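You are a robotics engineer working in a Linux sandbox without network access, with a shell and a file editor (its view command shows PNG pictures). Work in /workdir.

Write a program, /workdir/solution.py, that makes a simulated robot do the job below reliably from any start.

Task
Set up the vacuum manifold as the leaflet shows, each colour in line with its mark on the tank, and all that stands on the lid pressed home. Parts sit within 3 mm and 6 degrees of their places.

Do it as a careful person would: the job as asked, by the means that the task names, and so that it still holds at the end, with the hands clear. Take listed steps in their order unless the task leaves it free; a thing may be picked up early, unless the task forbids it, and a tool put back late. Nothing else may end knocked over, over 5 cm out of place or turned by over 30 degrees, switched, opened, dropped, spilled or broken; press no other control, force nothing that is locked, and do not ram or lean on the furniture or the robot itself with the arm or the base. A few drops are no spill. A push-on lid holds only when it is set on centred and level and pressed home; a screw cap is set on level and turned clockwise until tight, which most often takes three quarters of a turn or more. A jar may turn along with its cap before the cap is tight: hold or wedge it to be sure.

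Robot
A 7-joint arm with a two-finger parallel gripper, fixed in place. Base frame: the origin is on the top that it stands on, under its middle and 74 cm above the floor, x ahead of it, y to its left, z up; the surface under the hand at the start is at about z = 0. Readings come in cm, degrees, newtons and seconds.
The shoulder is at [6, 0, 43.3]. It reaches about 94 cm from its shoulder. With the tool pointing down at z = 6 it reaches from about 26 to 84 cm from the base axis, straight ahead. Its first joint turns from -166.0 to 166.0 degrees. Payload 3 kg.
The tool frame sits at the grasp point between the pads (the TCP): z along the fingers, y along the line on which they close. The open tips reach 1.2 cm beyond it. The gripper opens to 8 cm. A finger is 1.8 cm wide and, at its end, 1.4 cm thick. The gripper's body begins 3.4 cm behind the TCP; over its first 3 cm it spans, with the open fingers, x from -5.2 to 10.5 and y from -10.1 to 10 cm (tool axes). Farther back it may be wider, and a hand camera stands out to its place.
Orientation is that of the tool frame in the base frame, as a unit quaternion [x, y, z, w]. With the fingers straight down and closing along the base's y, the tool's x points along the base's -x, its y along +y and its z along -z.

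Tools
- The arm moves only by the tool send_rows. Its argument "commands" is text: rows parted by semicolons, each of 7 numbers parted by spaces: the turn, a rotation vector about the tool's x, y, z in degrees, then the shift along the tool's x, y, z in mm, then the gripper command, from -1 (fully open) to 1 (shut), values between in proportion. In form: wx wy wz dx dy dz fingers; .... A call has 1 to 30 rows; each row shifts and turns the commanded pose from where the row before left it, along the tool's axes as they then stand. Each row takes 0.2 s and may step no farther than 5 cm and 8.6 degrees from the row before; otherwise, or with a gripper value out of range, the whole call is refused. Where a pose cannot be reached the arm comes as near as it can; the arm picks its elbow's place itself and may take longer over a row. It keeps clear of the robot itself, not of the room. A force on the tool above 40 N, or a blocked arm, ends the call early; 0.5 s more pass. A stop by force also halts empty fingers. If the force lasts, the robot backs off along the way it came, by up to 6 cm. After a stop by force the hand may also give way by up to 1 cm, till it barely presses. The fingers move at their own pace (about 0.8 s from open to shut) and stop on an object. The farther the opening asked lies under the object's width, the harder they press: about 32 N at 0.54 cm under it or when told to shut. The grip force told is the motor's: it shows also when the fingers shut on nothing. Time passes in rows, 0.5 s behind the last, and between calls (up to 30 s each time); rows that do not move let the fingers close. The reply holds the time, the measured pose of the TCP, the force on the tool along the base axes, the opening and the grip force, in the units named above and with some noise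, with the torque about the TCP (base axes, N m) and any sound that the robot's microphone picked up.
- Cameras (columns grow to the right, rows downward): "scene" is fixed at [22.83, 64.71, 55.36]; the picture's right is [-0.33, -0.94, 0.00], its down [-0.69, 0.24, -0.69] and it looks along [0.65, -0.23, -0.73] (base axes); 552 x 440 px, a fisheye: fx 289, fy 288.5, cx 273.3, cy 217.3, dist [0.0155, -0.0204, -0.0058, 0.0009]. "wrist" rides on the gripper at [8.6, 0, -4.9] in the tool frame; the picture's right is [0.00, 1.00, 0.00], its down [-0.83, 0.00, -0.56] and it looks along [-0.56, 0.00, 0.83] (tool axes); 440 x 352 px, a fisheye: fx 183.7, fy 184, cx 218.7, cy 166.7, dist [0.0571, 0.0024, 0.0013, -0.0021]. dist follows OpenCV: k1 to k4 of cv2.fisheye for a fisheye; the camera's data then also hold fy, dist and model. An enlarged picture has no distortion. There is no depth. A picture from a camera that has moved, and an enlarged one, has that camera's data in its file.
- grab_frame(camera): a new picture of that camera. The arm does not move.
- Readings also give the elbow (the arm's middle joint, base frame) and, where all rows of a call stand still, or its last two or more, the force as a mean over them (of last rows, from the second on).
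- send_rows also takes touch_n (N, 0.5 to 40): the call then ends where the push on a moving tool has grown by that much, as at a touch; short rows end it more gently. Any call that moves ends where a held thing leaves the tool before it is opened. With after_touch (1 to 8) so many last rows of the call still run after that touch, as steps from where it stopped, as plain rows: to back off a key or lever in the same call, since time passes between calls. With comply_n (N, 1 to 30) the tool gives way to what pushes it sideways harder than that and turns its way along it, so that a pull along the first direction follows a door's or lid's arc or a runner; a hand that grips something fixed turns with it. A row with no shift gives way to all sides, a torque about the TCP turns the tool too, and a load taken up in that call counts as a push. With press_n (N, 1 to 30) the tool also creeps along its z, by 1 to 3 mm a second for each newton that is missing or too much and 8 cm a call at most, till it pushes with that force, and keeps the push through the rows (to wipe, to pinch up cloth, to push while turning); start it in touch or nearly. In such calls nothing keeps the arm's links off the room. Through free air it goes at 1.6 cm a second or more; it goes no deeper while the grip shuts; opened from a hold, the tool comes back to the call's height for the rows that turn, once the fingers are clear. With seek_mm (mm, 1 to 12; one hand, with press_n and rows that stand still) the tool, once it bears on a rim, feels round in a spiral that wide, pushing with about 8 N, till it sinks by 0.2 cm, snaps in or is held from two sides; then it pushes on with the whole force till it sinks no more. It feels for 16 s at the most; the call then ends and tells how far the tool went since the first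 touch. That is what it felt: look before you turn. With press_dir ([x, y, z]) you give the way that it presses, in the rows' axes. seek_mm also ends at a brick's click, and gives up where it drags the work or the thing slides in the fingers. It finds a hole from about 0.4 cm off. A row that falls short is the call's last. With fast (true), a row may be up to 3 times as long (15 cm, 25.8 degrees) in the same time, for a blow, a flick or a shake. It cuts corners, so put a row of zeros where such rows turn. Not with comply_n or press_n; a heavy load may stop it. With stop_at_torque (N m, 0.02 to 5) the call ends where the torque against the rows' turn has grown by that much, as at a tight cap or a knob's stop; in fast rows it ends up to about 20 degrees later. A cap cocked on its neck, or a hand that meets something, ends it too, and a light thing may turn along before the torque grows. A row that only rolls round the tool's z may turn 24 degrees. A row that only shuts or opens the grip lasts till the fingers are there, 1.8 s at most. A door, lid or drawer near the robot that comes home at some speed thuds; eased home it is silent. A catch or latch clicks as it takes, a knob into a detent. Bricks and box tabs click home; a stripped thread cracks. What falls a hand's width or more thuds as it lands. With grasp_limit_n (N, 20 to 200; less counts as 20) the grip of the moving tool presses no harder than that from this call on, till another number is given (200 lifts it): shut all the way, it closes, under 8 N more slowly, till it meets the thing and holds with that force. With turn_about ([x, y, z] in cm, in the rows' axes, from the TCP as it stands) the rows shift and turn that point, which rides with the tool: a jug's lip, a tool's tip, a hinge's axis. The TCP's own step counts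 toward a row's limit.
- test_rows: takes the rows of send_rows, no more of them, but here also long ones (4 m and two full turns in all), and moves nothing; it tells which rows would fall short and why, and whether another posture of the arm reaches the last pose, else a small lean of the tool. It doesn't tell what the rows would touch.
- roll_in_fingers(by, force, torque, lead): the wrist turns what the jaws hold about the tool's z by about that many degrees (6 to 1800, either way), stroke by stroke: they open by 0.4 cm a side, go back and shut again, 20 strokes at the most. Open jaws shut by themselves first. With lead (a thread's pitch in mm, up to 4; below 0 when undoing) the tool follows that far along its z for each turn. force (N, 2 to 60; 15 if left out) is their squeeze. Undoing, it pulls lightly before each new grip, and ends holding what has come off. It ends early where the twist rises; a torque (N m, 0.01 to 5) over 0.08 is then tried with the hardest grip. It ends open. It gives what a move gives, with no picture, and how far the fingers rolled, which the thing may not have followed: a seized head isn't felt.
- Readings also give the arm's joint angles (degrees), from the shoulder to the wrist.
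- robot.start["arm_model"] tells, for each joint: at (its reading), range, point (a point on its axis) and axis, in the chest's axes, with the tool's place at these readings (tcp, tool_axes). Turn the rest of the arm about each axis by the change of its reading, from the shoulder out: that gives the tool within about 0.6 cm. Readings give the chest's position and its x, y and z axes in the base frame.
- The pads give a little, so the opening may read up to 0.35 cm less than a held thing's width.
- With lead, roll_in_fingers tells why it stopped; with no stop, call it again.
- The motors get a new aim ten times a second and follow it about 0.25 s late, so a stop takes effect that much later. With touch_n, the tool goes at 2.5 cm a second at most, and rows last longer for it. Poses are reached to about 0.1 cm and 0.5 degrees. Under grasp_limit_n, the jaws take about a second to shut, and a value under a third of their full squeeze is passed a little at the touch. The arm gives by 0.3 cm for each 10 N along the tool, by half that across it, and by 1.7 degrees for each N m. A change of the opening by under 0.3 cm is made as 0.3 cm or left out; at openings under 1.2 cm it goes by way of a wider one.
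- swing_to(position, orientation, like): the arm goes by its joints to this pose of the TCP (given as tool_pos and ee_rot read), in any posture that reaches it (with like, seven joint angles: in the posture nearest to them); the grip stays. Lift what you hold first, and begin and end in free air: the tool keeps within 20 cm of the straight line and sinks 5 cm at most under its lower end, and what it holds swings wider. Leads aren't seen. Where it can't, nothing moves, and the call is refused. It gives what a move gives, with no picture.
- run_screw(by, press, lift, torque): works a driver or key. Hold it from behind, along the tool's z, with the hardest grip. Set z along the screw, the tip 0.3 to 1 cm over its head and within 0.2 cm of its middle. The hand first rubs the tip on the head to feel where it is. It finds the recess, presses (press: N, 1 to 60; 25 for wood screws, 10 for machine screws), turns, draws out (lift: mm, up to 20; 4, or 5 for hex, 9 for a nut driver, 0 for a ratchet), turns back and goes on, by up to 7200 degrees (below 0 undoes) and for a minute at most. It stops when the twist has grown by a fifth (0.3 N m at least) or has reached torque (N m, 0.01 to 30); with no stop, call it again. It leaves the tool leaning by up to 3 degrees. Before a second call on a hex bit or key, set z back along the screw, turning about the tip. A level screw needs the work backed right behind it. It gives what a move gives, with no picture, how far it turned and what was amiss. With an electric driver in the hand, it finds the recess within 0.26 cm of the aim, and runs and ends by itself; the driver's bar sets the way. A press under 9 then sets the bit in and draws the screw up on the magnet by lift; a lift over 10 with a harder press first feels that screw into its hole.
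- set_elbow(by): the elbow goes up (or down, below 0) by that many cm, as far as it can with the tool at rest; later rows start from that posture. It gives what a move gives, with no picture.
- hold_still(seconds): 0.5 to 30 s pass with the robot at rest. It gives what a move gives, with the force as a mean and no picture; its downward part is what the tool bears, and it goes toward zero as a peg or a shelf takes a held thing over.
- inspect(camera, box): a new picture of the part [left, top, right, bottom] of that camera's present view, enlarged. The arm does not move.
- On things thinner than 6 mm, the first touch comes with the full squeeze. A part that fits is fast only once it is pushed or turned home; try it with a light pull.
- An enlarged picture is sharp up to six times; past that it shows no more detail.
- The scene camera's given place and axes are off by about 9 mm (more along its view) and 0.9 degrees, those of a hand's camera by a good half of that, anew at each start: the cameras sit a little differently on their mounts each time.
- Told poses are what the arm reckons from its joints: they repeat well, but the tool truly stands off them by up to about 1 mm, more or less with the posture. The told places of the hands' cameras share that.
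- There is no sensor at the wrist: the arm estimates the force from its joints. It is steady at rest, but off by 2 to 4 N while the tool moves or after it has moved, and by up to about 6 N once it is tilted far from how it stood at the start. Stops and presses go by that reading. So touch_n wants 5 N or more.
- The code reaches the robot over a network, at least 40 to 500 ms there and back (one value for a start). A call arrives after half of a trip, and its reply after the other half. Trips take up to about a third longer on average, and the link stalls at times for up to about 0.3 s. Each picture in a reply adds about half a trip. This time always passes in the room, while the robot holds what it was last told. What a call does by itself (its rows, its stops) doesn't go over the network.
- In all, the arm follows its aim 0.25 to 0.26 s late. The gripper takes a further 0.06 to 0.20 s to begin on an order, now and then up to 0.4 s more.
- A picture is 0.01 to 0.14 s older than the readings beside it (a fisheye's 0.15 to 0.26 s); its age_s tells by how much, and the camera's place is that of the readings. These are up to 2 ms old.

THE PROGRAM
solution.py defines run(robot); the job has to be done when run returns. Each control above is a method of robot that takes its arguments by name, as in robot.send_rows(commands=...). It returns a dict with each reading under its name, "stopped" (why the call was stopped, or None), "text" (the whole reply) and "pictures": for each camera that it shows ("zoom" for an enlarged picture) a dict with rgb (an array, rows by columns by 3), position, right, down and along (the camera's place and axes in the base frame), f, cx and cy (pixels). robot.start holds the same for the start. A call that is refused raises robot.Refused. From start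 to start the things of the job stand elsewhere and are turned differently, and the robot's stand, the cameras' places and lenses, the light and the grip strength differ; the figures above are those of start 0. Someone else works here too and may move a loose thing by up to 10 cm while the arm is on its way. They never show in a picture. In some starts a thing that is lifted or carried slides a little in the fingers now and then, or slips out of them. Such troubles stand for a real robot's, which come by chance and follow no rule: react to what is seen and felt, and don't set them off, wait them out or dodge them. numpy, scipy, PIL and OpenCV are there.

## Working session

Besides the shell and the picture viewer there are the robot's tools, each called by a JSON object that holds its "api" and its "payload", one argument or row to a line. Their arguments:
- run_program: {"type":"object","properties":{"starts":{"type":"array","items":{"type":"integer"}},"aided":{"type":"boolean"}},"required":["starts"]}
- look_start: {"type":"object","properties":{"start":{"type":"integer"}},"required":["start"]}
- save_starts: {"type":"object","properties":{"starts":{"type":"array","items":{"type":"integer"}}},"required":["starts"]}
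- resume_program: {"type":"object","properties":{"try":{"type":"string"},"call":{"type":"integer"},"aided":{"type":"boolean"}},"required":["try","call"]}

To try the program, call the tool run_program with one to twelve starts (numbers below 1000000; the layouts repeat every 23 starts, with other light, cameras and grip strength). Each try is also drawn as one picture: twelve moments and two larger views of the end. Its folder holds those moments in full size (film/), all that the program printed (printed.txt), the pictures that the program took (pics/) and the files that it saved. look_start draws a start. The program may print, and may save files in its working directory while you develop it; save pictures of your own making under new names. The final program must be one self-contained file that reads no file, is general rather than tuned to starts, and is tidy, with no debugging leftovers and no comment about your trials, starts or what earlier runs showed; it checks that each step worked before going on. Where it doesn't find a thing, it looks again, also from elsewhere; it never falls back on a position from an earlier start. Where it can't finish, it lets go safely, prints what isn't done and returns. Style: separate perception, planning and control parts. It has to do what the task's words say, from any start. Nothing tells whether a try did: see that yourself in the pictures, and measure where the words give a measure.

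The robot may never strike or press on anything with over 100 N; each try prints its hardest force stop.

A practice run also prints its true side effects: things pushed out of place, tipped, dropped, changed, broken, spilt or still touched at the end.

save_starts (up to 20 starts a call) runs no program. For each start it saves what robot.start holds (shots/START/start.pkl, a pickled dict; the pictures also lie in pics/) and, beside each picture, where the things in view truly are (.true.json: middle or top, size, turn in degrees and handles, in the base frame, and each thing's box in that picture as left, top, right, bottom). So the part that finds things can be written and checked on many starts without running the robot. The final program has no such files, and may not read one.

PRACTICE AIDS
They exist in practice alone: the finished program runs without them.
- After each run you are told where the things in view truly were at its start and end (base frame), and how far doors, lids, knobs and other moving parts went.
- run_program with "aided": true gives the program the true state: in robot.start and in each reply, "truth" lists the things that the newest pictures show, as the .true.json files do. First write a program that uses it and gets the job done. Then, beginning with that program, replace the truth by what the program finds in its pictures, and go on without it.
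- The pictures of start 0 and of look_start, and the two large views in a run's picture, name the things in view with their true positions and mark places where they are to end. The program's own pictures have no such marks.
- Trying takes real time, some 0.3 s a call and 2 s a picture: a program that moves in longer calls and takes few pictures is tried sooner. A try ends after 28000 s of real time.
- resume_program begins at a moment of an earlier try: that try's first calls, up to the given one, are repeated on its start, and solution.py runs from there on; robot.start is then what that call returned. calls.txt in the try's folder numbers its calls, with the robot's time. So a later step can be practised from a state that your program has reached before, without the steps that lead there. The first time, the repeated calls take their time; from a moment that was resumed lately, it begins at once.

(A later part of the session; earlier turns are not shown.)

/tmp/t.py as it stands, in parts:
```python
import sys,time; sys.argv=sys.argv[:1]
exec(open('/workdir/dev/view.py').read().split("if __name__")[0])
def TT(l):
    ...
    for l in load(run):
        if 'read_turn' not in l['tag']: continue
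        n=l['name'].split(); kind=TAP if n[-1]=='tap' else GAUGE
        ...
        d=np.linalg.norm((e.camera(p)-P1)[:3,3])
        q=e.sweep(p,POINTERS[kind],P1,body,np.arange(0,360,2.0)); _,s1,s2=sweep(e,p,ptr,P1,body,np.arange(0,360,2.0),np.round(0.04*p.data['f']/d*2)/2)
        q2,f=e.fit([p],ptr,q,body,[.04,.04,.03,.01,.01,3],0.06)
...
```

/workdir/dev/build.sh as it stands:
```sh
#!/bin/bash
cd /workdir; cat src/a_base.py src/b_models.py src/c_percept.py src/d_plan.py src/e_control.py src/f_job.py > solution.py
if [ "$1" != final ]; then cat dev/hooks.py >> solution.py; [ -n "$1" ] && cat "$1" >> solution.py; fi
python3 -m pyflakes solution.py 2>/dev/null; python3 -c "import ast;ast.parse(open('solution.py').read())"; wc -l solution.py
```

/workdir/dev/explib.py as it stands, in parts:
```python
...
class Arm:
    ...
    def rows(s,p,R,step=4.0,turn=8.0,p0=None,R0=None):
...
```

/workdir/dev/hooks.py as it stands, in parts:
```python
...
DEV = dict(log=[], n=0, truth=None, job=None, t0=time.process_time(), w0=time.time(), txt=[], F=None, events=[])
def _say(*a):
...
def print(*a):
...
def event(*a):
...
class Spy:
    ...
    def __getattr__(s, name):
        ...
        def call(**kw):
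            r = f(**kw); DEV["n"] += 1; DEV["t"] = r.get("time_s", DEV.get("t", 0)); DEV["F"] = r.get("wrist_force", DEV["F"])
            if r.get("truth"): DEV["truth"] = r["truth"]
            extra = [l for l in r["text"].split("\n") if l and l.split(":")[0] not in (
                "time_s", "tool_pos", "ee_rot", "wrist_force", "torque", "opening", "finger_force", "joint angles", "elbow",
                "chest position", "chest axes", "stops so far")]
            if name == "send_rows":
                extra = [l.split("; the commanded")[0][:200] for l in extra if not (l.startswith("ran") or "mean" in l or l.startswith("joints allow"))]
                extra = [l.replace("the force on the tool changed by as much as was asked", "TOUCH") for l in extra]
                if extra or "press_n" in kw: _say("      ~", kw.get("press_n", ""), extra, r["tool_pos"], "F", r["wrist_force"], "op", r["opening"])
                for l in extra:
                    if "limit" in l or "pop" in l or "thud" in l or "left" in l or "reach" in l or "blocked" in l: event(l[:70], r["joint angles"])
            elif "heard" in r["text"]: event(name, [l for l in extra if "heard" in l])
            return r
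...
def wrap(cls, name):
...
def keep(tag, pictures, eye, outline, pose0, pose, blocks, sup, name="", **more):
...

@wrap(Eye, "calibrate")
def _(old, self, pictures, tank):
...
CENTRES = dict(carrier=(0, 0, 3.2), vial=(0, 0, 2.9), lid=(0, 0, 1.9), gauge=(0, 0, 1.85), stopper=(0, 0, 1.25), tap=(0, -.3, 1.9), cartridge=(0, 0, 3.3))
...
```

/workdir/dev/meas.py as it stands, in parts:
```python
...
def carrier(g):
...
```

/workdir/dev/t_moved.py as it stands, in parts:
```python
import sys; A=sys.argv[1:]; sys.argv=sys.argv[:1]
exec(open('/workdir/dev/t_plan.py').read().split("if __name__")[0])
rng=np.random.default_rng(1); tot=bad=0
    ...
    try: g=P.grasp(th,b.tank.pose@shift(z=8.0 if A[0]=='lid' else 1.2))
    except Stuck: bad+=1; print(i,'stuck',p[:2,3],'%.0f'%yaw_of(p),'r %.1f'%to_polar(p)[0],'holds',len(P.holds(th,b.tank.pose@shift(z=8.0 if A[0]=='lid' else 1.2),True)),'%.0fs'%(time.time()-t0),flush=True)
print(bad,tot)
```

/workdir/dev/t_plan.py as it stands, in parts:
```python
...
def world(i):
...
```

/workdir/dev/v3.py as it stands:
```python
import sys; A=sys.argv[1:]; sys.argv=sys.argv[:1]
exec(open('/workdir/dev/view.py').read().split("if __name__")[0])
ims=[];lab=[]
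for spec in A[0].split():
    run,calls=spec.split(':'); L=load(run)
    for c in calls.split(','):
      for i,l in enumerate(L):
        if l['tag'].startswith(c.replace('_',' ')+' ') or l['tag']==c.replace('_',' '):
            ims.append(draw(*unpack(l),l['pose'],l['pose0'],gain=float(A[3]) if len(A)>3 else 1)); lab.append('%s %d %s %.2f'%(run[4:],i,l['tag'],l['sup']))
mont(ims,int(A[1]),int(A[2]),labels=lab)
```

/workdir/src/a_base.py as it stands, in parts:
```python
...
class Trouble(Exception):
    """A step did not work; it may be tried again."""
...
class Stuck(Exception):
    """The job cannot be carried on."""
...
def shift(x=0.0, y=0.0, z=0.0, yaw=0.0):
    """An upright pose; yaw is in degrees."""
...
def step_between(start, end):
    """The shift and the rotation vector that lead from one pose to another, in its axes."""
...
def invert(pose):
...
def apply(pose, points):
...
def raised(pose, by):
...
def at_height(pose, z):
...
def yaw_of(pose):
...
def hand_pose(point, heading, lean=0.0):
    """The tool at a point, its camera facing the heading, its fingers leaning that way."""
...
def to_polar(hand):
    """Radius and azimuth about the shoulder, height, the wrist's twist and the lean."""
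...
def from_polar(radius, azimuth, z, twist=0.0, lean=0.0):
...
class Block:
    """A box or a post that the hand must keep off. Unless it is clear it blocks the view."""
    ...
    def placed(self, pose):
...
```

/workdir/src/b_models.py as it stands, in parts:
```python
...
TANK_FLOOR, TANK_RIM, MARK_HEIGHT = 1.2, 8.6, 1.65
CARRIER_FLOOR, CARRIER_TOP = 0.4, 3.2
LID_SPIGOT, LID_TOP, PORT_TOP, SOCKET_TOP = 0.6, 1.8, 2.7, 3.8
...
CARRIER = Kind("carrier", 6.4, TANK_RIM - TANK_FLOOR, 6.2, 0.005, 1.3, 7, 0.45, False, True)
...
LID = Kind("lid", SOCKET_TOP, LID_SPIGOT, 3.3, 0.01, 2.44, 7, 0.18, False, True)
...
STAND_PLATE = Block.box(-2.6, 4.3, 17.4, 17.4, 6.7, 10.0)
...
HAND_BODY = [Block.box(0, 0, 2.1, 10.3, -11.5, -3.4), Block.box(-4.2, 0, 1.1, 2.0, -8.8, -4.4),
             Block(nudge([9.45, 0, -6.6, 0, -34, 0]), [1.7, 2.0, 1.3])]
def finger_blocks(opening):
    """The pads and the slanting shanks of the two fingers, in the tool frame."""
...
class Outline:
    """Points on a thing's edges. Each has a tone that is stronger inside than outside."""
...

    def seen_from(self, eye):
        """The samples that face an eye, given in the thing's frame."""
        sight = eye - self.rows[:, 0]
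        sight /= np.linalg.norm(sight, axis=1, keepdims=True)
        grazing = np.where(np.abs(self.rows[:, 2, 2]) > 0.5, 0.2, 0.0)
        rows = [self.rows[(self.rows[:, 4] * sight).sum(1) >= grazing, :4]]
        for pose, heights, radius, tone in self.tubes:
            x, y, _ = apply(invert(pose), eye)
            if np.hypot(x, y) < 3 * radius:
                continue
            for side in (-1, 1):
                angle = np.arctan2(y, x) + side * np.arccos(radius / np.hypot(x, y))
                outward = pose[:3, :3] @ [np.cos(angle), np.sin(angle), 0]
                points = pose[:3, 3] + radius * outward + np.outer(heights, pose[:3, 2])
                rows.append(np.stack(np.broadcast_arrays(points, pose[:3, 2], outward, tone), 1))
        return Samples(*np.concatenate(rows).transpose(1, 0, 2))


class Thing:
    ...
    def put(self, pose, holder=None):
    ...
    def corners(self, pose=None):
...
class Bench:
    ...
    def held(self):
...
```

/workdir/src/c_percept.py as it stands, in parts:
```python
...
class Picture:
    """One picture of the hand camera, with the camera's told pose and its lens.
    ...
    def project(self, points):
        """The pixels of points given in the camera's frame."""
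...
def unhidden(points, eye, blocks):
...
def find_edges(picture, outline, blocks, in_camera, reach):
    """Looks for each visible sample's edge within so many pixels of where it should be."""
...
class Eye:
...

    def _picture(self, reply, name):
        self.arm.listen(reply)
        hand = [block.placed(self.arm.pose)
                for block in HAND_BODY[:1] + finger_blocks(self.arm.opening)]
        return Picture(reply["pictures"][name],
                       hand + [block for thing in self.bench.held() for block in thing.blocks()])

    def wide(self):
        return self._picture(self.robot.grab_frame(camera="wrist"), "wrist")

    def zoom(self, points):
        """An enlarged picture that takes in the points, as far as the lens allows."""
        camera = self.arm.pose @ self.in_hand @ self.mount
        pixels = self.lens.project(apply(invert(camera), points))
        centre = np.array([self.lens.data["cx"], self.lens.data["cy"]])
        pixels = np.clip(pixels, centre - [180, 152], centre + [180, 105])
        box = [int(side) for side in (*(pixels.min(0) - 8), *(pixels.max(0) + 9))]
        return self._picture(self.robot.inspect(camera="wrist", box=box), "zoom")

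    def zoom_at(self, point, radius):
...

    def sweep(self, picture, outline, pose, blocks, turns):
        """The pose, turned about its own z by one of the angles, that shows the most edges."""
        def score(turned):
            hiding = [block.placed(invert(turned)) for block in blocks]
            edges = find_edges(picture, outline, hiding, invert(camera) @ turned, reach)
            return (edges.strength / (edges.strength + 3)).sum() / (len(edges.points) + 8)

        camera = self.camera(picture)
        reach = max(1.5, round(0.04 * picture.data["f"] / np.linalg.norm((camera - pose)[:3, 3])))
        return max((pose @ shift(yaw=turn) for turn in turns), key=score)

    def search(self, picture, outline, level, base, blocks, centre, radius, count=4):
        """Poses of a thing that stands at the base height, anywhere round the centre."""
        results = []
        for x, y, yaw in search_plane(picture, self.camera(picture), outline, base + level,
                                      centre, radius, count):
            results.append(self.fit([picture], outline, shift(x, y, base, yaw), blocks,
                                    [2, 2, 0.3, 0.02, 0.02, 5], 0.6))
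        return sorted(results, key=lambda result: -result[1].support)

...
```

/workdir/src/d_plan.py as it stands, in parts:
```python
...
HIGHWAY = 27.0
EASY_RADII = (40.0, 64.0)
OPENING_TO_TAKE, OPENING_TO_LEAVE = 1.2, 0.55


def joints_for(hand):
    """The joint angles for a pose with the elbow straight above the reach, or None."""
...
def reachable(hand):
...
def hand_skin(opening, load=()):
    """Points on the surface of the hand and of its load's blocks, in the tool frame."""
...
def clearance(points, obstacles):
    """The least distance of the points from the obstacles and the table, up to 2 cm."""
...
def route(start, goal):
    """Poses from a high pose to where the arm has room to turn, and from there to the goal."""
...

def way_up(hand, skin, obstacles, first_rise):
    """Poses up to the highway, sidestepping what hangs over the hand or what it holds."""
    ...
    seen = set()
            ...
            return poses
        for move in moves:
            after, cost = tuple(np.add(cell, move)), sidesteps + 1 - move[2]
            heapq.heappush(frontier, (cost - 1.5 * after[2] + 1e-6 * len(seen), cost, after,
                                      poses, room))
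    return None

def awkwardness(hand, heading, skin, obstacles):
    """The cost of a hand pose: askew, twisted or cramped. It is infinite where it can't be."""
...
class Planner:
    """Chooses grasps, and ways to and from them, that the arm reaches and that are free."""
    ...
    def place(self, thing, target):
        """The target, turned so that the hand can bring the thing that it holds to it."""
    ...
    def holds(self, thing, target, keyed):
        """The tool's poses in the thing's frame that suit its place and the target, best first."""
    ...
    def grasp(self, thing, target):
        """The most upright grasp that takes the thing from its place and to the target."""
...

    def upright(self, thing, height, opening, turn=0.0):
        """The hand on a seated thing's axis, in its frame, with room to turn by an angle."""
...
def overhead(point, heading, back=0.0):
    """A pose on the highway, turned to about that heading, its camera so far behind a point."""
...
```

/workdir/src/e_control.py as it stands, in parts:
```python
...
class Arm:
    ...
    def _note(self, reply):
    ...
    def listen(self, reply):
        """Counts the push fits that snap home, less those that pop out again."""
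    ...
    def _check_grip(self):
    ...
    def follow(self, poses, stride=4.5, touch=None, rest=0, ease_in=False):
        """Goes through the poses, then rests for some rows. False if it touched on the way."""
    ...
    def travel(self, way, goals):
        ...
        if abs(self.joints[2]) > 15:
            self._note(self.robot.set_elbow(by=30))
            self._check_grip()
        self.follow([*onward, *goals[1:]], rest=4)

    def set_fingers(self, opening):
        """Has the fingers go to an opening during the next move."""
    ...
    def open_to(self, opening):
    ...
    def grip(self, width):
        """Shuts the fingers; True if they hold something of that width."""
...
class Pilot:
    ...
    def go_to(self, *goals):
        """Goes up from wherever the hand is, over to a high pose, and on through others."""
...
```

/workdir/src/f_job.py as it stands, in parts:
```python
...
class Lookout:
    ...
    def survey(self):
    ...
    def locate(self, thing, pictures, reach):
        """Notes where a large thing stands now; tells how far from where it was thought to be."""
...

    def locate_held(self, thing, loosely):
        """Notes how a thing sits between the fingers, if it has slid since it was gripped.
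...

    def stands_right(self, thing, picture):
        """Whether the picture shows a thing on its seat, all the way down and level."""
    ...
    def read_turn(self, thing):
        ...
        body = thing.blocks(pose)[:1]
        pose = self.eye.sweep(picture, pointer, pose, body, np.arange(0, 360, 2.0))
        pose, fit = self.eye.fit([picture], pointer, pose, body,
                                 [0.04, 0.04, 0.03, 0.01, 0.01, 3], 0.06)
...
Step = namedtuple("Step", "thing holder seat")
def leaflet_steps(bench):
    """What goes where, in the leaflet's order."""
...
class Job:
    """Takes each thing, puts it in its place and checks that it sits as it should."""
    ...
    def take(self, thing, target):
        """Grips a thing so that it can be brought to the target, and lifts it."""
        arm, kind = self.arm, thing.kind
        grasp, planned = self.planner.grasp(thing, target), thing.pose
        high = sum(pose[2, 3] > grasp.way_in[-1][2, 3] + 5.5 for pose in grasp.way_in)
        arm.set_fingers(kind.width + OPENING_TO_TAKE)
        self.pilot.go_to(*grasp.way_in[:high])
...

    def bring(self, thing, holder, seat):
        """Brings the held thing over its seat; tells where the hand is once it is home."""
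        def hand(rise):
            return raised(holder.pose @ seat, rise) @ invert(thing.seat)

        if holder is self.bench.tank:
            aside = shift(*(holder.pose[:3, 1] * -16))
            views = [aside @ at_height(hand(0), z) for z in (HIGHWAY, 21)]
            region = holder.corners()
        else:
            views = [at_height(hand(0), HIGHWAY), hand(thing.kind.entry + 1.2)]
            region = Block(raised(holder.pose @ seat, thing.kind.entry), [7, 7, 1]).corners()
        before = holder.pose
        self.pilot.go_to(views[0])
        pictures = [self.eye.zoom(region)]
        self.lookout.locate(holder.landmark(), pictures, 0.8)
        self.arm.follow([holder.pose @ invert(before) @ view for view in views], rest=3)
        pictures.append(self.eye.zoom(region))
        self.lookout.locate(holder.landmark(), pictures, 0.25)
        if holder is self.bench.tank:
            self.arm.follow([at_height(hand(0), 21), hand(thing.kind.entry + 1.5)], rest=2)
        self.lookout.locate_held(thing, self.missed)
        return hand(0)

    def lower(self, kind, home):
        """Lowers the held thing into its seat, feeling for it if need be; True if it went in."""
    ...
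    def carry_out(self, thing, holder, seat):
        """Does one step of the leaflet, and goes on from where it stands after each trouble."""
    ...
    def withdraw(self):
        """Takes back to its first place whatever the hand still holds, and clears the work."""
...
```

```bash
cd /workdir; cat > dev/ed.py <<'E'
def sub(f,a,b):
    f='/workdir/'+f; s=open(f).read(); assert s.count(a)==1,(f,a,s.count(a)); open(f,'w').write(s.replace(a,b))
def between(f,a,b,new):
    f='/workdir/'+f; s=open(f).read(); i=s.index(a); j=s.index(b,i+1); open(f,'w').write(s[:i]+new+s[j:])
E
python3 - <<'E'
exec(open('/workdir/dev/ed.py').read())
f='src/b_models.py'
sub(f,'''    def seen_from(self, eye):''','''    def rims(self):
        """The outline without the flanks of its cylinders."""
        outline = Outline()
        outline.rows = self.rows
        return outline

    def seen_from(self, eye):''')

f='src/c_percept.py'
between(f,'    def _picture(','    def wide(','''    def hand_blocks(self):
        return [block.placed(self.arm.pose)
                for block in HAND_BODY[:1] + finger_blocks(self.arm.opening)]

    def _picture(self, reply, name):
        self.arm.listen(reply)
        load = [block for thing in self.bench.held() for block in thing.blocks()]
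        return Picture(reply["pictures"][name], self.hand_blocks() + load)

    def _aim_at(self, hand, points):
        """The pixels of points with the hand at a pose, and the nearest that can be enlarged."""
        pixels = self.lens.project(apply(invert(hand @ self.in_hand @ self.mount), points))
        centre = np.array([self.lens.data["cx"], self.lens.data["cy"]])
        return pixels, np.clip(pixels, centre - [180, 152], centre + [180, 105])

    def would_show(self, hand, points):
        """The share of the points that a picture would show past the hand and its load."""
        pixels, inside = self._aim_at(hand, points)
        blocks = self.hand_blocks() + [block for held in self.bench.held() for block in held.blocks()]
        blocks = [block.placed(hand @ invert(self.arm.pose)) for block in blocks]
        return np.mean((pixels == inside).all(1)
                       & unhidden(points, (hand @ self.in_hand)[:3, 3], blocks))

''')
between(f,'        camera = self.arm.pose @ self.in_hand @ self.mount','        box = ','''        pixels = self._aim_at(self.arm.pose, points)[1]
''')
between(f,'    def sweep(','    def search(','''    def sweep(self, picture, outline, poses, blocks, reach):
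        """Of many poses, the one at which the most edges show within a reach, given in cm."""
        def score(pose):
            hiding = [block.placed(invert(pose)) for block in blocks]
            edges = find_edges(picture, outline, hiding, invert(camera) @ pose, pixels)
            return (edges.strength / (edges.strength + 10)).sum() / (len(edges.points) + 8)

        camera = self.camera(picture)
        distance = np.linalg.norm(camera[:3, 3] - apply(poses[0], outline.rows[:, 0].mean(0)))
        pixels = max(1.5, round(reach * picture.data["f"] / distance))
        return max(poses, key=score)

''')

f='src/e_control.py'
sub(f,'''            self._note(self.robot.set_elbow(by=30))
            self._check_grip()
''','''            self.square_up()
''')
sub(f,'''    def set_fingers(''','''    def square_up(self):
        """Brings the elbow back over the reach while the tool stays where it is."""
        joints = joints_for(self.aim)
        if joints is not None:
            self._note(self.robot.swing_to(
                position=self.aim[:3, 3].tolist(), like=joints.tolist(),
                orientation=Rotation.from_matrix(self.aim[:3, :3]).as_quat().tolist()))
            self._check_grip()

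    def set_fingers(''')

f='src/f_job.py'
between(f,'    def locate_held(','    def stands_right(','''    def locate_held(self, thing, loosely=False):
        """Notes how far a thing has slid down between the fingers.

        A large thing shows enough edges to tell its tilt as well; a small one is let tilt
        only if it is to be fitted loosely.
        """
        turns = range(-30, 31) if thing.kind is LID else [0]
        poses = [raised(thing.pose, -by) @ shift(yaw=turn)
                 for by in np.arange(-0.14, 1.7, 0.07) for turn in turns]
        picture = self.eye.zoom(np.r_[thing.corners(), thing.corners(raised(thing.pose, -1.7))])
        pose = self.eye.sweep(picture, thing.outline.rims(), poses,
                              self.bench.blocks() + self.eye.hand_blocks(), 0.06)
        if np.abs(thing.corners(pose) - thing.corners()).max() > 0.25:
            thing.put(pose, self.arm)
            picture = self.eye.zoom(thing.corners())
        if loosely or thing.kind in (CARRIER, LID):
            pose, fit = self.eye.fit([picture], thing.outline, thing.pose, self.bench.blocks(),
                                     [0.05, 0.03, 0.2, 0.3, 1, 1], 0.35, self.arm.pose)
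            if fit.support > 0.4:
                thing.put(pose, self.arm)

    def beside_tank(self, hand):
        """Two poses, high and lower, from which the hand's load hides little of the tank."""
        def merit(option):
            (x, turn), views = option
            shown = [self.eye.would_show(view, rim) * reachable(view) for view in views]
            return min(shown) - 0.01 * abs(x) - 0.004 * abs(turn)

        tank = self.bench.tank
        rim, options = apply(tank.pose, tank.outline.rows[:, 0]), {}
        for x, turn in itertools.product((0, -8, 8), range(-75, 76, 15)):
            aside = tank.pose @ shift(x, -16, 0, turn) @ invert(tank.pose)
            options[x, turn] = [at_height(aside @ hand, z) for z in (HIGHWAY, 21)]
        return max(options.items(), key=merit)[1]

''')
sub(f,'''        pose = self.eye.sweep(picture, pointer, pose, body, np.arange(0, 360, 2.0))
''','''        turned = [pose @ shift(yaw=turn) for turn in range(0, 360, 2)]
        pose = self.eye.sweep(picture, pointer, turned, body, 0.04)
''')
between(f,'    def bring(','    def lower(','''    def bring(self, thing, holder, seat):
        """Brings the held thing over its seat; tells where the hand is once it is home."""
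        def hand(rise):
            return raised(holder.pose @ seat, rise) @ invert(thing.seat)

        landmark, before, into_tank = holder.landmark(), holder.pose, holder is self.bench.tank
        if into_tank:
            views, region = self.lookout.beside_tank(hand(0)), holder.corners()
        else:
            views = [at_height(hand(0), HIGHWAY)]
            region = Block(raised(holder.pose @ seat, thing.kind.entry), [7, 7, 1]).corners()
        self.pilot.go_to(views[0])
        pictures = [self.eye.zoom(region)]
        self.lookout.locate(landmark, pictures, 0.8)
        self.lookout.locate_held(thing)
        views = [holder.pose @ invert(before) @ view for view in views]
        self.arm.follow(views if into_tank else views + [hand(thing.kind.entry + 1.2)], rest=3)
        pictures.append(self.eye.zoom(region))
        self.lookout.locate(landmark, pictures, 0.25)
        if into_tank:
            self.arm.follow([at_height(hand(0), 21), hand(thing.kind.entry + 1.8)], rest=3)
        self.lookout.locate_held(thing, self.missed)
        return hand(0)

''')
f='dev/hooks.py'
sub(f,'''            elif "heard" in r["text"]''','''            elif name == "swing_to": _say("SWING", DEV.get("J"), r["joint angles"], np.array(r["tool_pos"]) - kw["position"], r["stopped"])
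            if "joint angles" in r: DEV["J"] = r["joint angles"]
            if name != "send_rows" and "heard" in r["text"]''')
sub(f,'''@wrap(Eye, "calibrate")''','''@wrap(Eye, "sweep")
def _(old, self, picture, outline, poses, blocks, reach):
    new = old(self, picture, outline, poses, blocks, reach)
    who = sys._getframe(2); th = who.f_locals.get("thing")
    if who.f_code.co_name == "locate_held":
        _say("   sweep", th.name, step_between(th.pose, new)[[2, 5]])
        keep("sweep " + th.name, [picture], self, outline, th.pose, new, blocks, 0, th.name)
    return new


@wrap(Eye, "calibrate")''')
E
export OMP_NUM_THREADS=1 OPENBLAS_NUM_THREADS=1
sed -i 's/q=e.sweep(p,POINTERS\[kind\],P1,body,np.arange(0,360,2.0))/q=e.sweep(p,POINTERS[kind],[P1@shift(yaw=t) for t in range(0,360,2)],body,0.04)/' /tmp/t.py; sed -i "s/for run in (.*):/for run in ('014_start5','014_start8','014_start13','014_start14','015_start8','015_start21','015_start19','015_start16'):/; s/        if 'read_turn' not in l\['tag'\]: continue/        if 'read_turn' not in l['tag'] or l['spread'][5]>1 and run[:3]=='015': continue/" /tmp/t.py; python3 /tmp/t.py
cat > /tmp/t2.py <<'E'
import sys; A=sys.argv[1:]; sys.argv=sys.argv[:1]
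exec(open('/workdir/dev/t_plan.py').read().split("if __name__")[0])
for i,x,y in ((22,19.6,-16.2),(2,21,-12),(19,19,-17),(22,19,-15)):
    b=world(i); P=Planner(b); th=b.lid; th.put(shift(x,y,0,yaw_of(th.pose))); b.carrier.put(b.tank.pose@shift(z=TANK_FLOOR),b.tank)
    H=P.holds(th,b.tank.pose@shift(z=8),True); others=b.blocks([th])
    print(i,len(H),'tank in lid',apply(invert(th.pose),b.tank.pose[:3,3]),'tank yaw',yaw_of(b.tank.pose))
    for h in H[:3]+H[20:22]:
        hand=th.pose@h; wi=way_up(hand,hand_skin(3.64),others+th.blocks(),2.5); sk=hand_skin(2.44,th.blocks(invert(h))); wo=way_up(hand,sk,others,.8)
        print('  ',to_polar(hand),wi is not None,wo is not None,'%.2f'%clearance(apply(raised(hand,.8),sk),others))
E
python3 /tmp/t2.py
```

```text
0 4
mean [ 0.   -0.51 -0.36  0.92  0.51  0.58  0.09  0.    0.    0.    0.21]
sd   [0.   0.71 0.19 0.   0.04 0.   0.01 0.   0.   0.   0.68]
min  [ 0.   -1.59 -0.6   0.92  0.46  0.57  0.08 -0.   -0.   -0.   -0.91]
max  [ 0.    0.16 -0.08  0.93  0.57  0.58  0.1   0.01  0.01  0.    0.87]
1 75
mean [ 1.    0.18 -0.02  0.81  0.58  0.51  0.25 -0.   -0.01  0.   -3.08]
sd   [ 0.    0.75  0.71  0.08  0.07  0.04  0.02  0.01  0.01  0.   16.35]
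min  [  1.    -1.3   -3.23   0.47   0.44   0.32   0.21  -0.03  -0.03  -0.   -90.78]
max  [ 1.    2.38  1.63  0.92  0.76  0.57  0.32  0.04  0.01  0.01 13.53]
22 99 tank in lid [-28.   0.   0.] tank yaw 147.0
   [ 21. -50.   4.  -8. -20.] True False 0.80
   [ 21. -50.   3.  -8. -16.] True False 0.80
   [ 21. -50.   4.  -8. -24.] True False 0.80
   [ 21. -50.   4. -38. -20.] True False 0.80
   [ 21. -50.   3.  37. -16.] True False 0.80
2 84 tank in lid [-31.  -1.   0.] tank yaw 180.0
   [  19.  -39.    3. -214.   12.] True False 0.80
   [ 19. -39.   4. -34. -20.] True False 0.80
   [  19.  -39.    3. -214.   16.] True False 0.80
   [ 19. -39.   4. -34. -32.] True False 0.80
   [ 19. -39.   4. 131.  20.] True False 0.80
19 105 tank in lid [-28.  -5.   0.] tank yaw 134.0
   [ 21. -53.   4.  -8. -20.] True False 0.80
   [ 21. -53.   3.  -8. -16.] True False 0.80
   [ 21. -53.   4.  -8. -24.] True False 0.80
   [ 21. -53.   3.  22. -16.] True False 0.80
   [ 21. -53.   3. -38. -16.] True False 0.80
22 81 tank in lid [-30.   1.   0.] tank yaw 147.0
   [ 20. -49.   4.  -7. -20.] True False 0.80
   [ 20. -49.   3.  -7. -16.] True False 0.80
   [ 20. -49.   4.  -7. -24.] True False 0.80
   [ 20. -49.   4.  23. -24.] True False 0.80
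   [ 20. -49.   4. -22. -28.] True False 0.80
```

```bash
cd /workdir; python3 - <<'E'
exec(open('/workdir/dev/ed.py').read())
f='src/d_plan.py'
sub(f,'''def way_up(''','''def overhang(points):
    """How far the points reach in under the plate of the robot's stand."""
    x, y, z = apply(invert(STAND_PLATE.pose), points).T
    depth = np.minimum(STAND_PLATE.half[0] - np.abs(x), STAND_PLATE.half[1] - np.abs(y)) + 0.7
    return depth[z < 0].max(initial=0.0)


def way_up(''')
sub(f,'''        for move in moves:
            after, cost = tuple(np.add(cell, move)), sidesteps + 1 - move[2]
            heapq.heappush(frontier, (cost - 1.5 * after[2] + 1e-6 * len(seen), cost, after,
                                      poses, room))
''','''        to_go = 2 * overhang(apply(poses[-1], skin)) + 1e-6 * len(seen)
        for move in moves:
            after, cost = tuple(np.add(cell, move)), sidesteps + 1 - move[2]
            heapq.heappush(frontier, (cost + to_go - 1.5 * after[2], cost, after, poses, room))
''')
sub(f,'''    def upright(self''','''    def haul(self, carrier):
        """Poses to grip a far carrier by its near end, and to leave it within easy reach."""
        others, skin = self.bench.blocks([carrier]), hand_skin(8.0)
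        body = np.concatenate([block.skin(1.0) for block in carrier.own_blocks])
        outward = shift(yaw=to_polar(carrier.pose)[1])
        moves = sorted(itertools.product(range(-2, -15, -1), range(-9, 10, 3), [0]),
                       key=np.linalg.norm)
        for move, x, heading, lean in itertools.product(moves, (-8, 8), (0, 180), (0, -15, 15)):
            moved = shift(*apply(outward, move)) @ carrier.pose
            if to_polar(moved)[0] > CARRIER_REACH or clearance(
                    apply(raised(moved, 2), body), others) < 1.5:
                continue
            hands = [pose @ hand_pose([x, 0, CARRIER_TOP], heading, lean)
                     for pose in (carrier.pose, moved)]
            if all(awkwardness(hand, 0, skin, others) < 15 and reachable(at_height(hand, HIGHWAY))
                   for hand in hands):
                return hands
        raise Stuck("the carrier is out of reach")

    def upright(self''')
sub(f,'EASY_RADII = (40.0, 64.0)\n','EASY_RADII = (40.0, 64.0)\nCARRIER_REACH = 79.0\n')
f='dev/t_moved.py'
sub(f,"    except Stuck: bad+=1;","""    except Stuck:
      try:
        if A[0]=='lid': raise Stuck()
        a,c=P.haul(th); th.put(c@invert(a)@th.pose); P.grasp(th,b.tank.pose@shift(z=1.2)); print(i,'haul',to_polar(a),(c-a)[:2,3],'%.0fs'%(time.time()-t0))
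      except Stuck: bad+=1;""")
E
export OMP_NUM_THREADS=1 OPENBLAS_NUM_THREADS=1; python3 /tmp/t2.py | grep -c "True True"; python3 dev/t_moved.py lid "range(23)" 6 > /tmp/a.txt & python3 dev/t_moved.py carrier "range(23)" 3 > /tmp/b.txt; wait; cat /tmp/a.txt /tmp/b.txt
```

```text
20
15 stuck [15. 15.] -68 r 17.7 holds 0 1s
1 138
0 haul [  77.  -14.    3. -196.    0.] [-6. -2.] 0s
1 haul [  80.  -52.    3. -184.  -15.] [-6.  8.] 0s
1 haul [  80.  -54.    3. -186.  -15.] [-5.  7.] 0s
4 stuck [76. 53.] -135 r 87.7 holds 0 1s
4 stuck [73. 55.] -135 r 86.6 holds 0 1s
6 stuck [ 89. -23.] 165 r 85.9 holds 0 1s
6 haul [  79.  -18.    3. -183.  -15.] [-11.  -6.] 0s
7 stuck [ 86. -32.] -144 r 86.4 holds 0 1s
8 stuck [ 51. -75.] 117 r 87.8 holds 0 1s
12 stuck [ 43. -78.] 160 r 86.3 holds 0 1s
12 stuck [ 47. -72.] 160 r 82.7 holds 0 1s
14 haul [  77.  -57.    3. -189.    0.] [-4.  6.] 0s
15 haul [ 80.  74.   3. -41.  15.] [  7. -11.] 0s
15 stuck [20. 87.] -65 r 87.7 holds 0 1s
16 haul [  78.  -46.    3. -183.  -15.] [-5.  5.] 0s
17 haul [  76.  -11.    3. -170.    0.] [-5.  1.] 0s
17 haul [  75.  -13.    3. -172.    0.] [-5.  1.] 0s
18 haul [  79.  -49.    3. -182.  -15.] [-5.  6.] 0s
18 haul [  78.  -41.    3. -174.    0.] [-7.  2.] 0s
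19 haul [  79.  -41.    3. -173.  -15.] [-6.  5.] 0s
19 haul [  78.  -42.    3. -174.  -15.] [-6.  5.] 0s
20 haul [ 77. -45.   3. -21.  15.] [-8. -0.] 0s
21 haul [  79.   40.    3. -178.  -15.] [-6. -5.] 0s
22 haul [  77.  -44.    3. -171.    0.] [-9.  1.] 0s
8 69
```

```bash
cd /workdir; python3 - <<'E'
exec(open('/workdir/dev/ed.py').read())
f='src/d_plan.py'
between(f,'        for move, x, heading, lean in','        raise Stuck("the carrier is out','''        grips = [hand_pose([x, 0, CARRIER_TOP], heading, lean) for lean, x, heading
                 in itertools.product((0, -14, 14, -28, 28), (-9, 9, -6, 6), (0, 180))]
        for move in moves:
            moved = shift(*apply(outward, move)) @ carrier.pose
            if to_polar(moved)[0] > CARRIER_REACH or clearance(
                    apply(raised(moved, 2), body), others) < 1.0:
                continue
            for hands in ([carrier.pose @ grip, moved @ grip] for grip in grips):
                if all(awkwardness(hand, 0, skin, others) < 15
                       and reachable(at_height(hand, HIGHWAY)) for hand in hands):
                    return hands
''')
sub(f,'CARRIER_REACH = 79.0','CARRIER_REACH = 80.5')
f='src/f_job.py'
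sub(f,'''    def bring(self''','''    def haul(self, carrier):
        """Draws a carrier that stands too far off nearer, by its near end."""
        arm, (start, end) = self.arm, self.planner.haul(carrier)
        arm.set_fingers(8.0)
        self.pilot.go_to(at_height(start, HIGHWAY), raised(start, 6))
        if self.lookout.locate(carrier, [self.eye.zoom(carrier.corners())], 0.6) > 0.6:
            raise Trouble("the carrier has been moved")
        try:
            if not arm.follow([start], 0.5, touch=8) or not arm.grip(CARRIER_WIDTH):
                raise Trouble("the fingers did not get hold of the carrier's end")
            arm.follow([raised(start, 0.2), raised(end, 0.2), end], 0.5, touch=12)
            carrier.put(at_height(arm.pose @ invert(start) @ carrier.pose, 0))
        finally:
            arm.open_to(8.0)

    def bring(self''')
sub(f,'''        arm, kind = self.arm, thing.kind
        grasp, planned''','''        arm, kind = self.arm, thing.kind
        if kind is CARRIER and to_polar(thing.pose)[0] > CARRIER_REACH + 1.5:
            self.haul(thing)
        grasp, planned''')
sub('src/b_models.py','CARRIER_FLOOR, CARRIER_TOP = 0.4, 3.2','CARRIER_FLOOR, CARRIER_TOP, CARRIER_WIDTH = 0.4, 3.2, 5.9')
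E
export OMP_NUM_THREADS=1 OPENBLAS_NUM_THREADS=1; python3 dev/t_moved.py carrier "range(12)" 8 > /tmp/a.txt & python3 dev/t_moved.py carrier "range(12,23)" 8 > /tmp/b.txt; wait; cat /tmp/a.txt /tmp/b.txt | grep -v haul; grep -c haul /tmp/a.txt /tmp/b.txt; python3 - <<'E'
import json
j=json.load(open('/workdir/shots/0/pics/000_scene.true.json'))['things']
for t in j[:5]: print({k:v for k,v in t.items() if k!='box'})
import sys; sys.argv=sys.argv[:1]
exec(open('/workdir/dev/t_plan.py').read().split("if __name__")[0])
print(sorted(round(to_polar(world(i).carrier.pose)[0],1) for i in range(23)))
E
python3 dev/v3.py "015_start18:30,35 015_start17:20,21,22,23,24,25,26,27,28,29,30,31,32" 4 380 1.2
```

```text
5 stuck [73. 52.] -130 r 84.7 holds 0 0s
7 stuck [ 89. -30.] -144 r 88.6 holds 0 1s
2 96
15 stuck [14. 86.] -65 r 86.1 holds 0 1s
15 stuck [14. 84.] -65 r 84.6 holds 0 1s
15 stuck [18. 88.] -65 r 89.0 holds 0 1s
15 stuck [12. 87.] -65 r 87.2 holds 0 1s
15 stuck [18. 86.] -65 r 87.3 holds 0 1s
16 stuck [ 68. -61.] 137 r 87.3 holds 0 1s
6 88
/tmp/a.txt:32
/tmp/b.txt:31
{'name': 'manifold tank', 'centre': [52.8, -19.4, 4.3], 'size': [27.1, 10.0, 8.6], 'yaw': -165.0, 'tilt': 0, 'foot_top_z': [0.0, 8.6]}
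{'name': 'vial carrier', 'centre': [82.7, -25.5, 3.2], 'size': [21.6, 6.2, 6.4], 'yaw': -178.0, 'tilt': 0, 'foot_top_z': [0.0, 6.4]}
{'name': 'manifold lid', 'centre': [21.1, -21.6, 1.9], 'size': [23.4, 8.0, 3.8], 'yaw': 151.0, 'tilt': 0, 'foot_top_z': [0.0, 3.8]}
{'name': 'red vial', 'centre': [67.2, -1.8, 3.3], 'size': [1.6, 1.6, 5.8], 'yaw': 159.0, 'tilt': 0, 'foot_top_z': [0.4, 6.2]}
{'name': 'yellow vial', 'centre': [76.5, -5.4, 3.3], 'size': [1.6, 1.6, 5.8], 'yaw': 159.0, 'tilt': 0, 'foot_top_z': [0.4, 6.2]}
[np.float64(73.9), np.float64(76.1), np.float64(76.3), np.float64(76.8), np.float64(76.9), np.float64(77.1), np.float64(77.1), np.float64(78.4), np.float64(78.7), np.float64(78.8), np.float64(78.9), np.float64(79.0), np.float64(79.4), np.float64(79.6), np.float64(79.6), np.float64(80.1), np.float64(80.5), np.float64(80.8), np.float64(81.4), np.float64(81.4), np.float64(81.5), np.float64(81.6), np.float64(82.0)]
```

View /workdir/v/a.png

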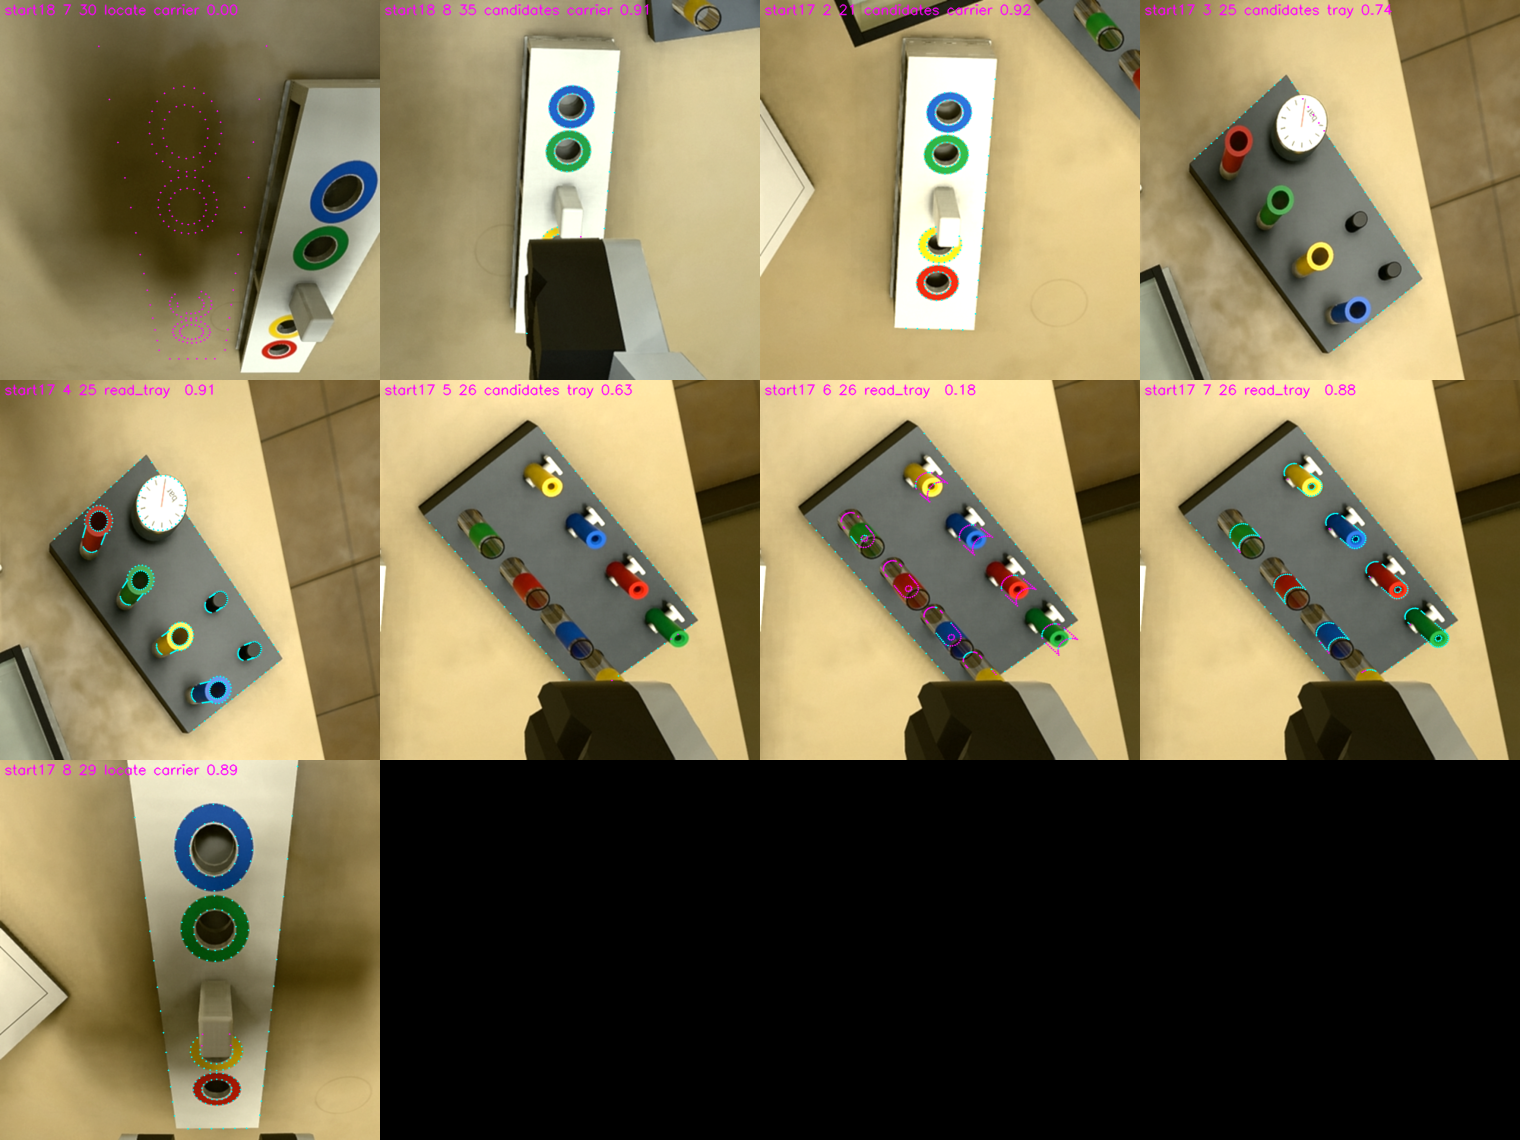

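```bash
cd /workdir; python3 - <<'E'
exec(open('/workdir/dev/ed.py').read())
f='src/f_job.py'
sub(f,'''        if kind is CARRIER and to_polar(thing.pose)[0] > CARRIER_REACH + 1.5:
            self.haul(thing)
''','''        if kind is CARRIER and not self.planner.holds(thing, target, True):
            self.haul(thing)
''')
E
cat > dev/x_drop.py <<'E'


_rng = np.random.default_rng(int(time.time() * 1000) % 100000)
DROPS = []
def _things():
    T = DEV["truth"]; return T["things"] if isinstance(T, dict) else T

def emulate(job, thing, holder, seat):
    arm, eye = job.arm, job.eye
    origin = thing.pose
    follow = arm.follow
    def stop_lift(poses, *a, **k):
        if k.get("stride") == 3.0: return True
        return follow(poses, *a, **k)
    arm.follow = stop_lift
    job.take(thing, holder.pose @ seat)
    del arm.follow
    top = at_height(job.planner.place(thing, holder.pose @ seat) @ invert(thing.seat), HIGHWAY)
    lift = job.way_back[-2::-1]; on = sum(route(lift[-1], top), [])
    if _rng.random() < 0.5:
        k = _rng.integers(2, len(lift) - 2); first, second = lift[:k], lift[k:]; stride = 3.0
    else:
        k = _rng.integers(0, max(1, len(on) - 2)); first, second = lift + on[:k], on[k:k + 4]; stride = 4.5
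    arm.follow(first, stride=3.0, ease_in=True)
    at = arm.pose
    arm.set_fingers(thing.kind.width + 0.6)
    arm.follow(second[:4], stride=stride, rest=8)
    thing.put(None)
    rec = dict(name=thing.name, origin=origin, at=at, after=arm.pose, pics=[], mount=eye.mount, true=None,
               bench=[(t.name, t.pose) for t in job.bench.things])
    pack = lambda p: dict(data=p.data, hand=arm.pose, opening=arm.opening, truth=DEV["truth"])
    r, az = to_polar(at)[:2]
    job.pilot.go_to(from_polar(np.clip(r, 46, 66), az, 40, 0, -20))
    rec["pics"].append(pack(eye.wide()))
    known = [apply(t.pose, CENTRES[t.kind.name]) for t in job.bench.things if t.kind and t.pose is not None]
    known += [d["true"]["centre"] for d in DROPS if d["true"]]
    for dx, dy in ((0, 0), (-13, -13), (13, -13), (-13, 13), (13, 13)):
        rec["pics"].append(pack(eye.zoom_at(np.r_[at[:2, 3] + [dx, dy], 0], 11)))
        for t in _things():
            if thing.name in t["name"] and all(np.linalg.norm(np.array(t["centre"]) - k) > 0.6 for k in known): rec["true"] = t
    if rec["true"]:
        c = np.array(rec["true"]["centre"])
        try:
            for turn, back in ((0, 0), (60, 9)):
                job.pilot.go_to(overhead(c, to_polar(shift(*c))[1] + turn, back))
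                rec["pics"].append(pack(eye.zoom_at(c, 5)))
                for t in _things():
                    if t["name"] == rec["true"]["name"] and np.linalg.norm(c - t["centre"]) < 3: rec["last"] = t
        except Trouble as e: event(e)
        event("DROP", thing.name, "from", (at - origin)[:3, 3], "went", c - np.r_[at[:2, 3], 0], "tilt", rec["true"]["tilt"], "rolled %.1f" % np.linalg.norm(c - rec.get("last", rec["true"])["centre"]))
    else: event("DROP", thing.name, "from", (at - origin)[:3, 3], "not seen")
    DROPS.append(rec); pickle.dump(DROPS, open("drops.pkl", "wb"))

def _drop_run(self):
    self.lookout.survey()
    steps = leaflet_steps(self.bench)
    def drop(i):
        try: emulate(self, *steps[i])
        except (Trouble, Stuck) as e:
            event("failed", steps[i].thing.name, e); self.arm.__dict__.pop("follow", None)
            if steps[i].thing.holder is self.arm: self.arm.open_to(5); steps[i].thing.put(None)
    big = _rng.random()
    if big < 0.15: drop(0)
    else: self.carry_out(*steps[0])
    if big >= 0.15:
        for i in _rng.choice([1, 2, 3, 4], 2, replace=False): drop(i)
    if big < 0.3: drop(5); steps = [Step(s.thing, self.bench.tank, shift(z=10)) for s in steps]
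    else: self.carry_out(*steps[5])
    for i in (6, _rng.choice([7, 8]), *_rng.choice([9, 10, 11, 12], 2, replace=False)): drop(i)
    for i in _rng.choice([13, 14, 15, 16], 2, replace=False):
        steps[i] = Step(steps[i].thing, self.bench.tank, shift(3, 0, 13)); drop(i)
    self.withdraw()
Job.run = _drop_run
E
dev/build.sh dev/x_drop.py
```

```text
1841 solution.py
```

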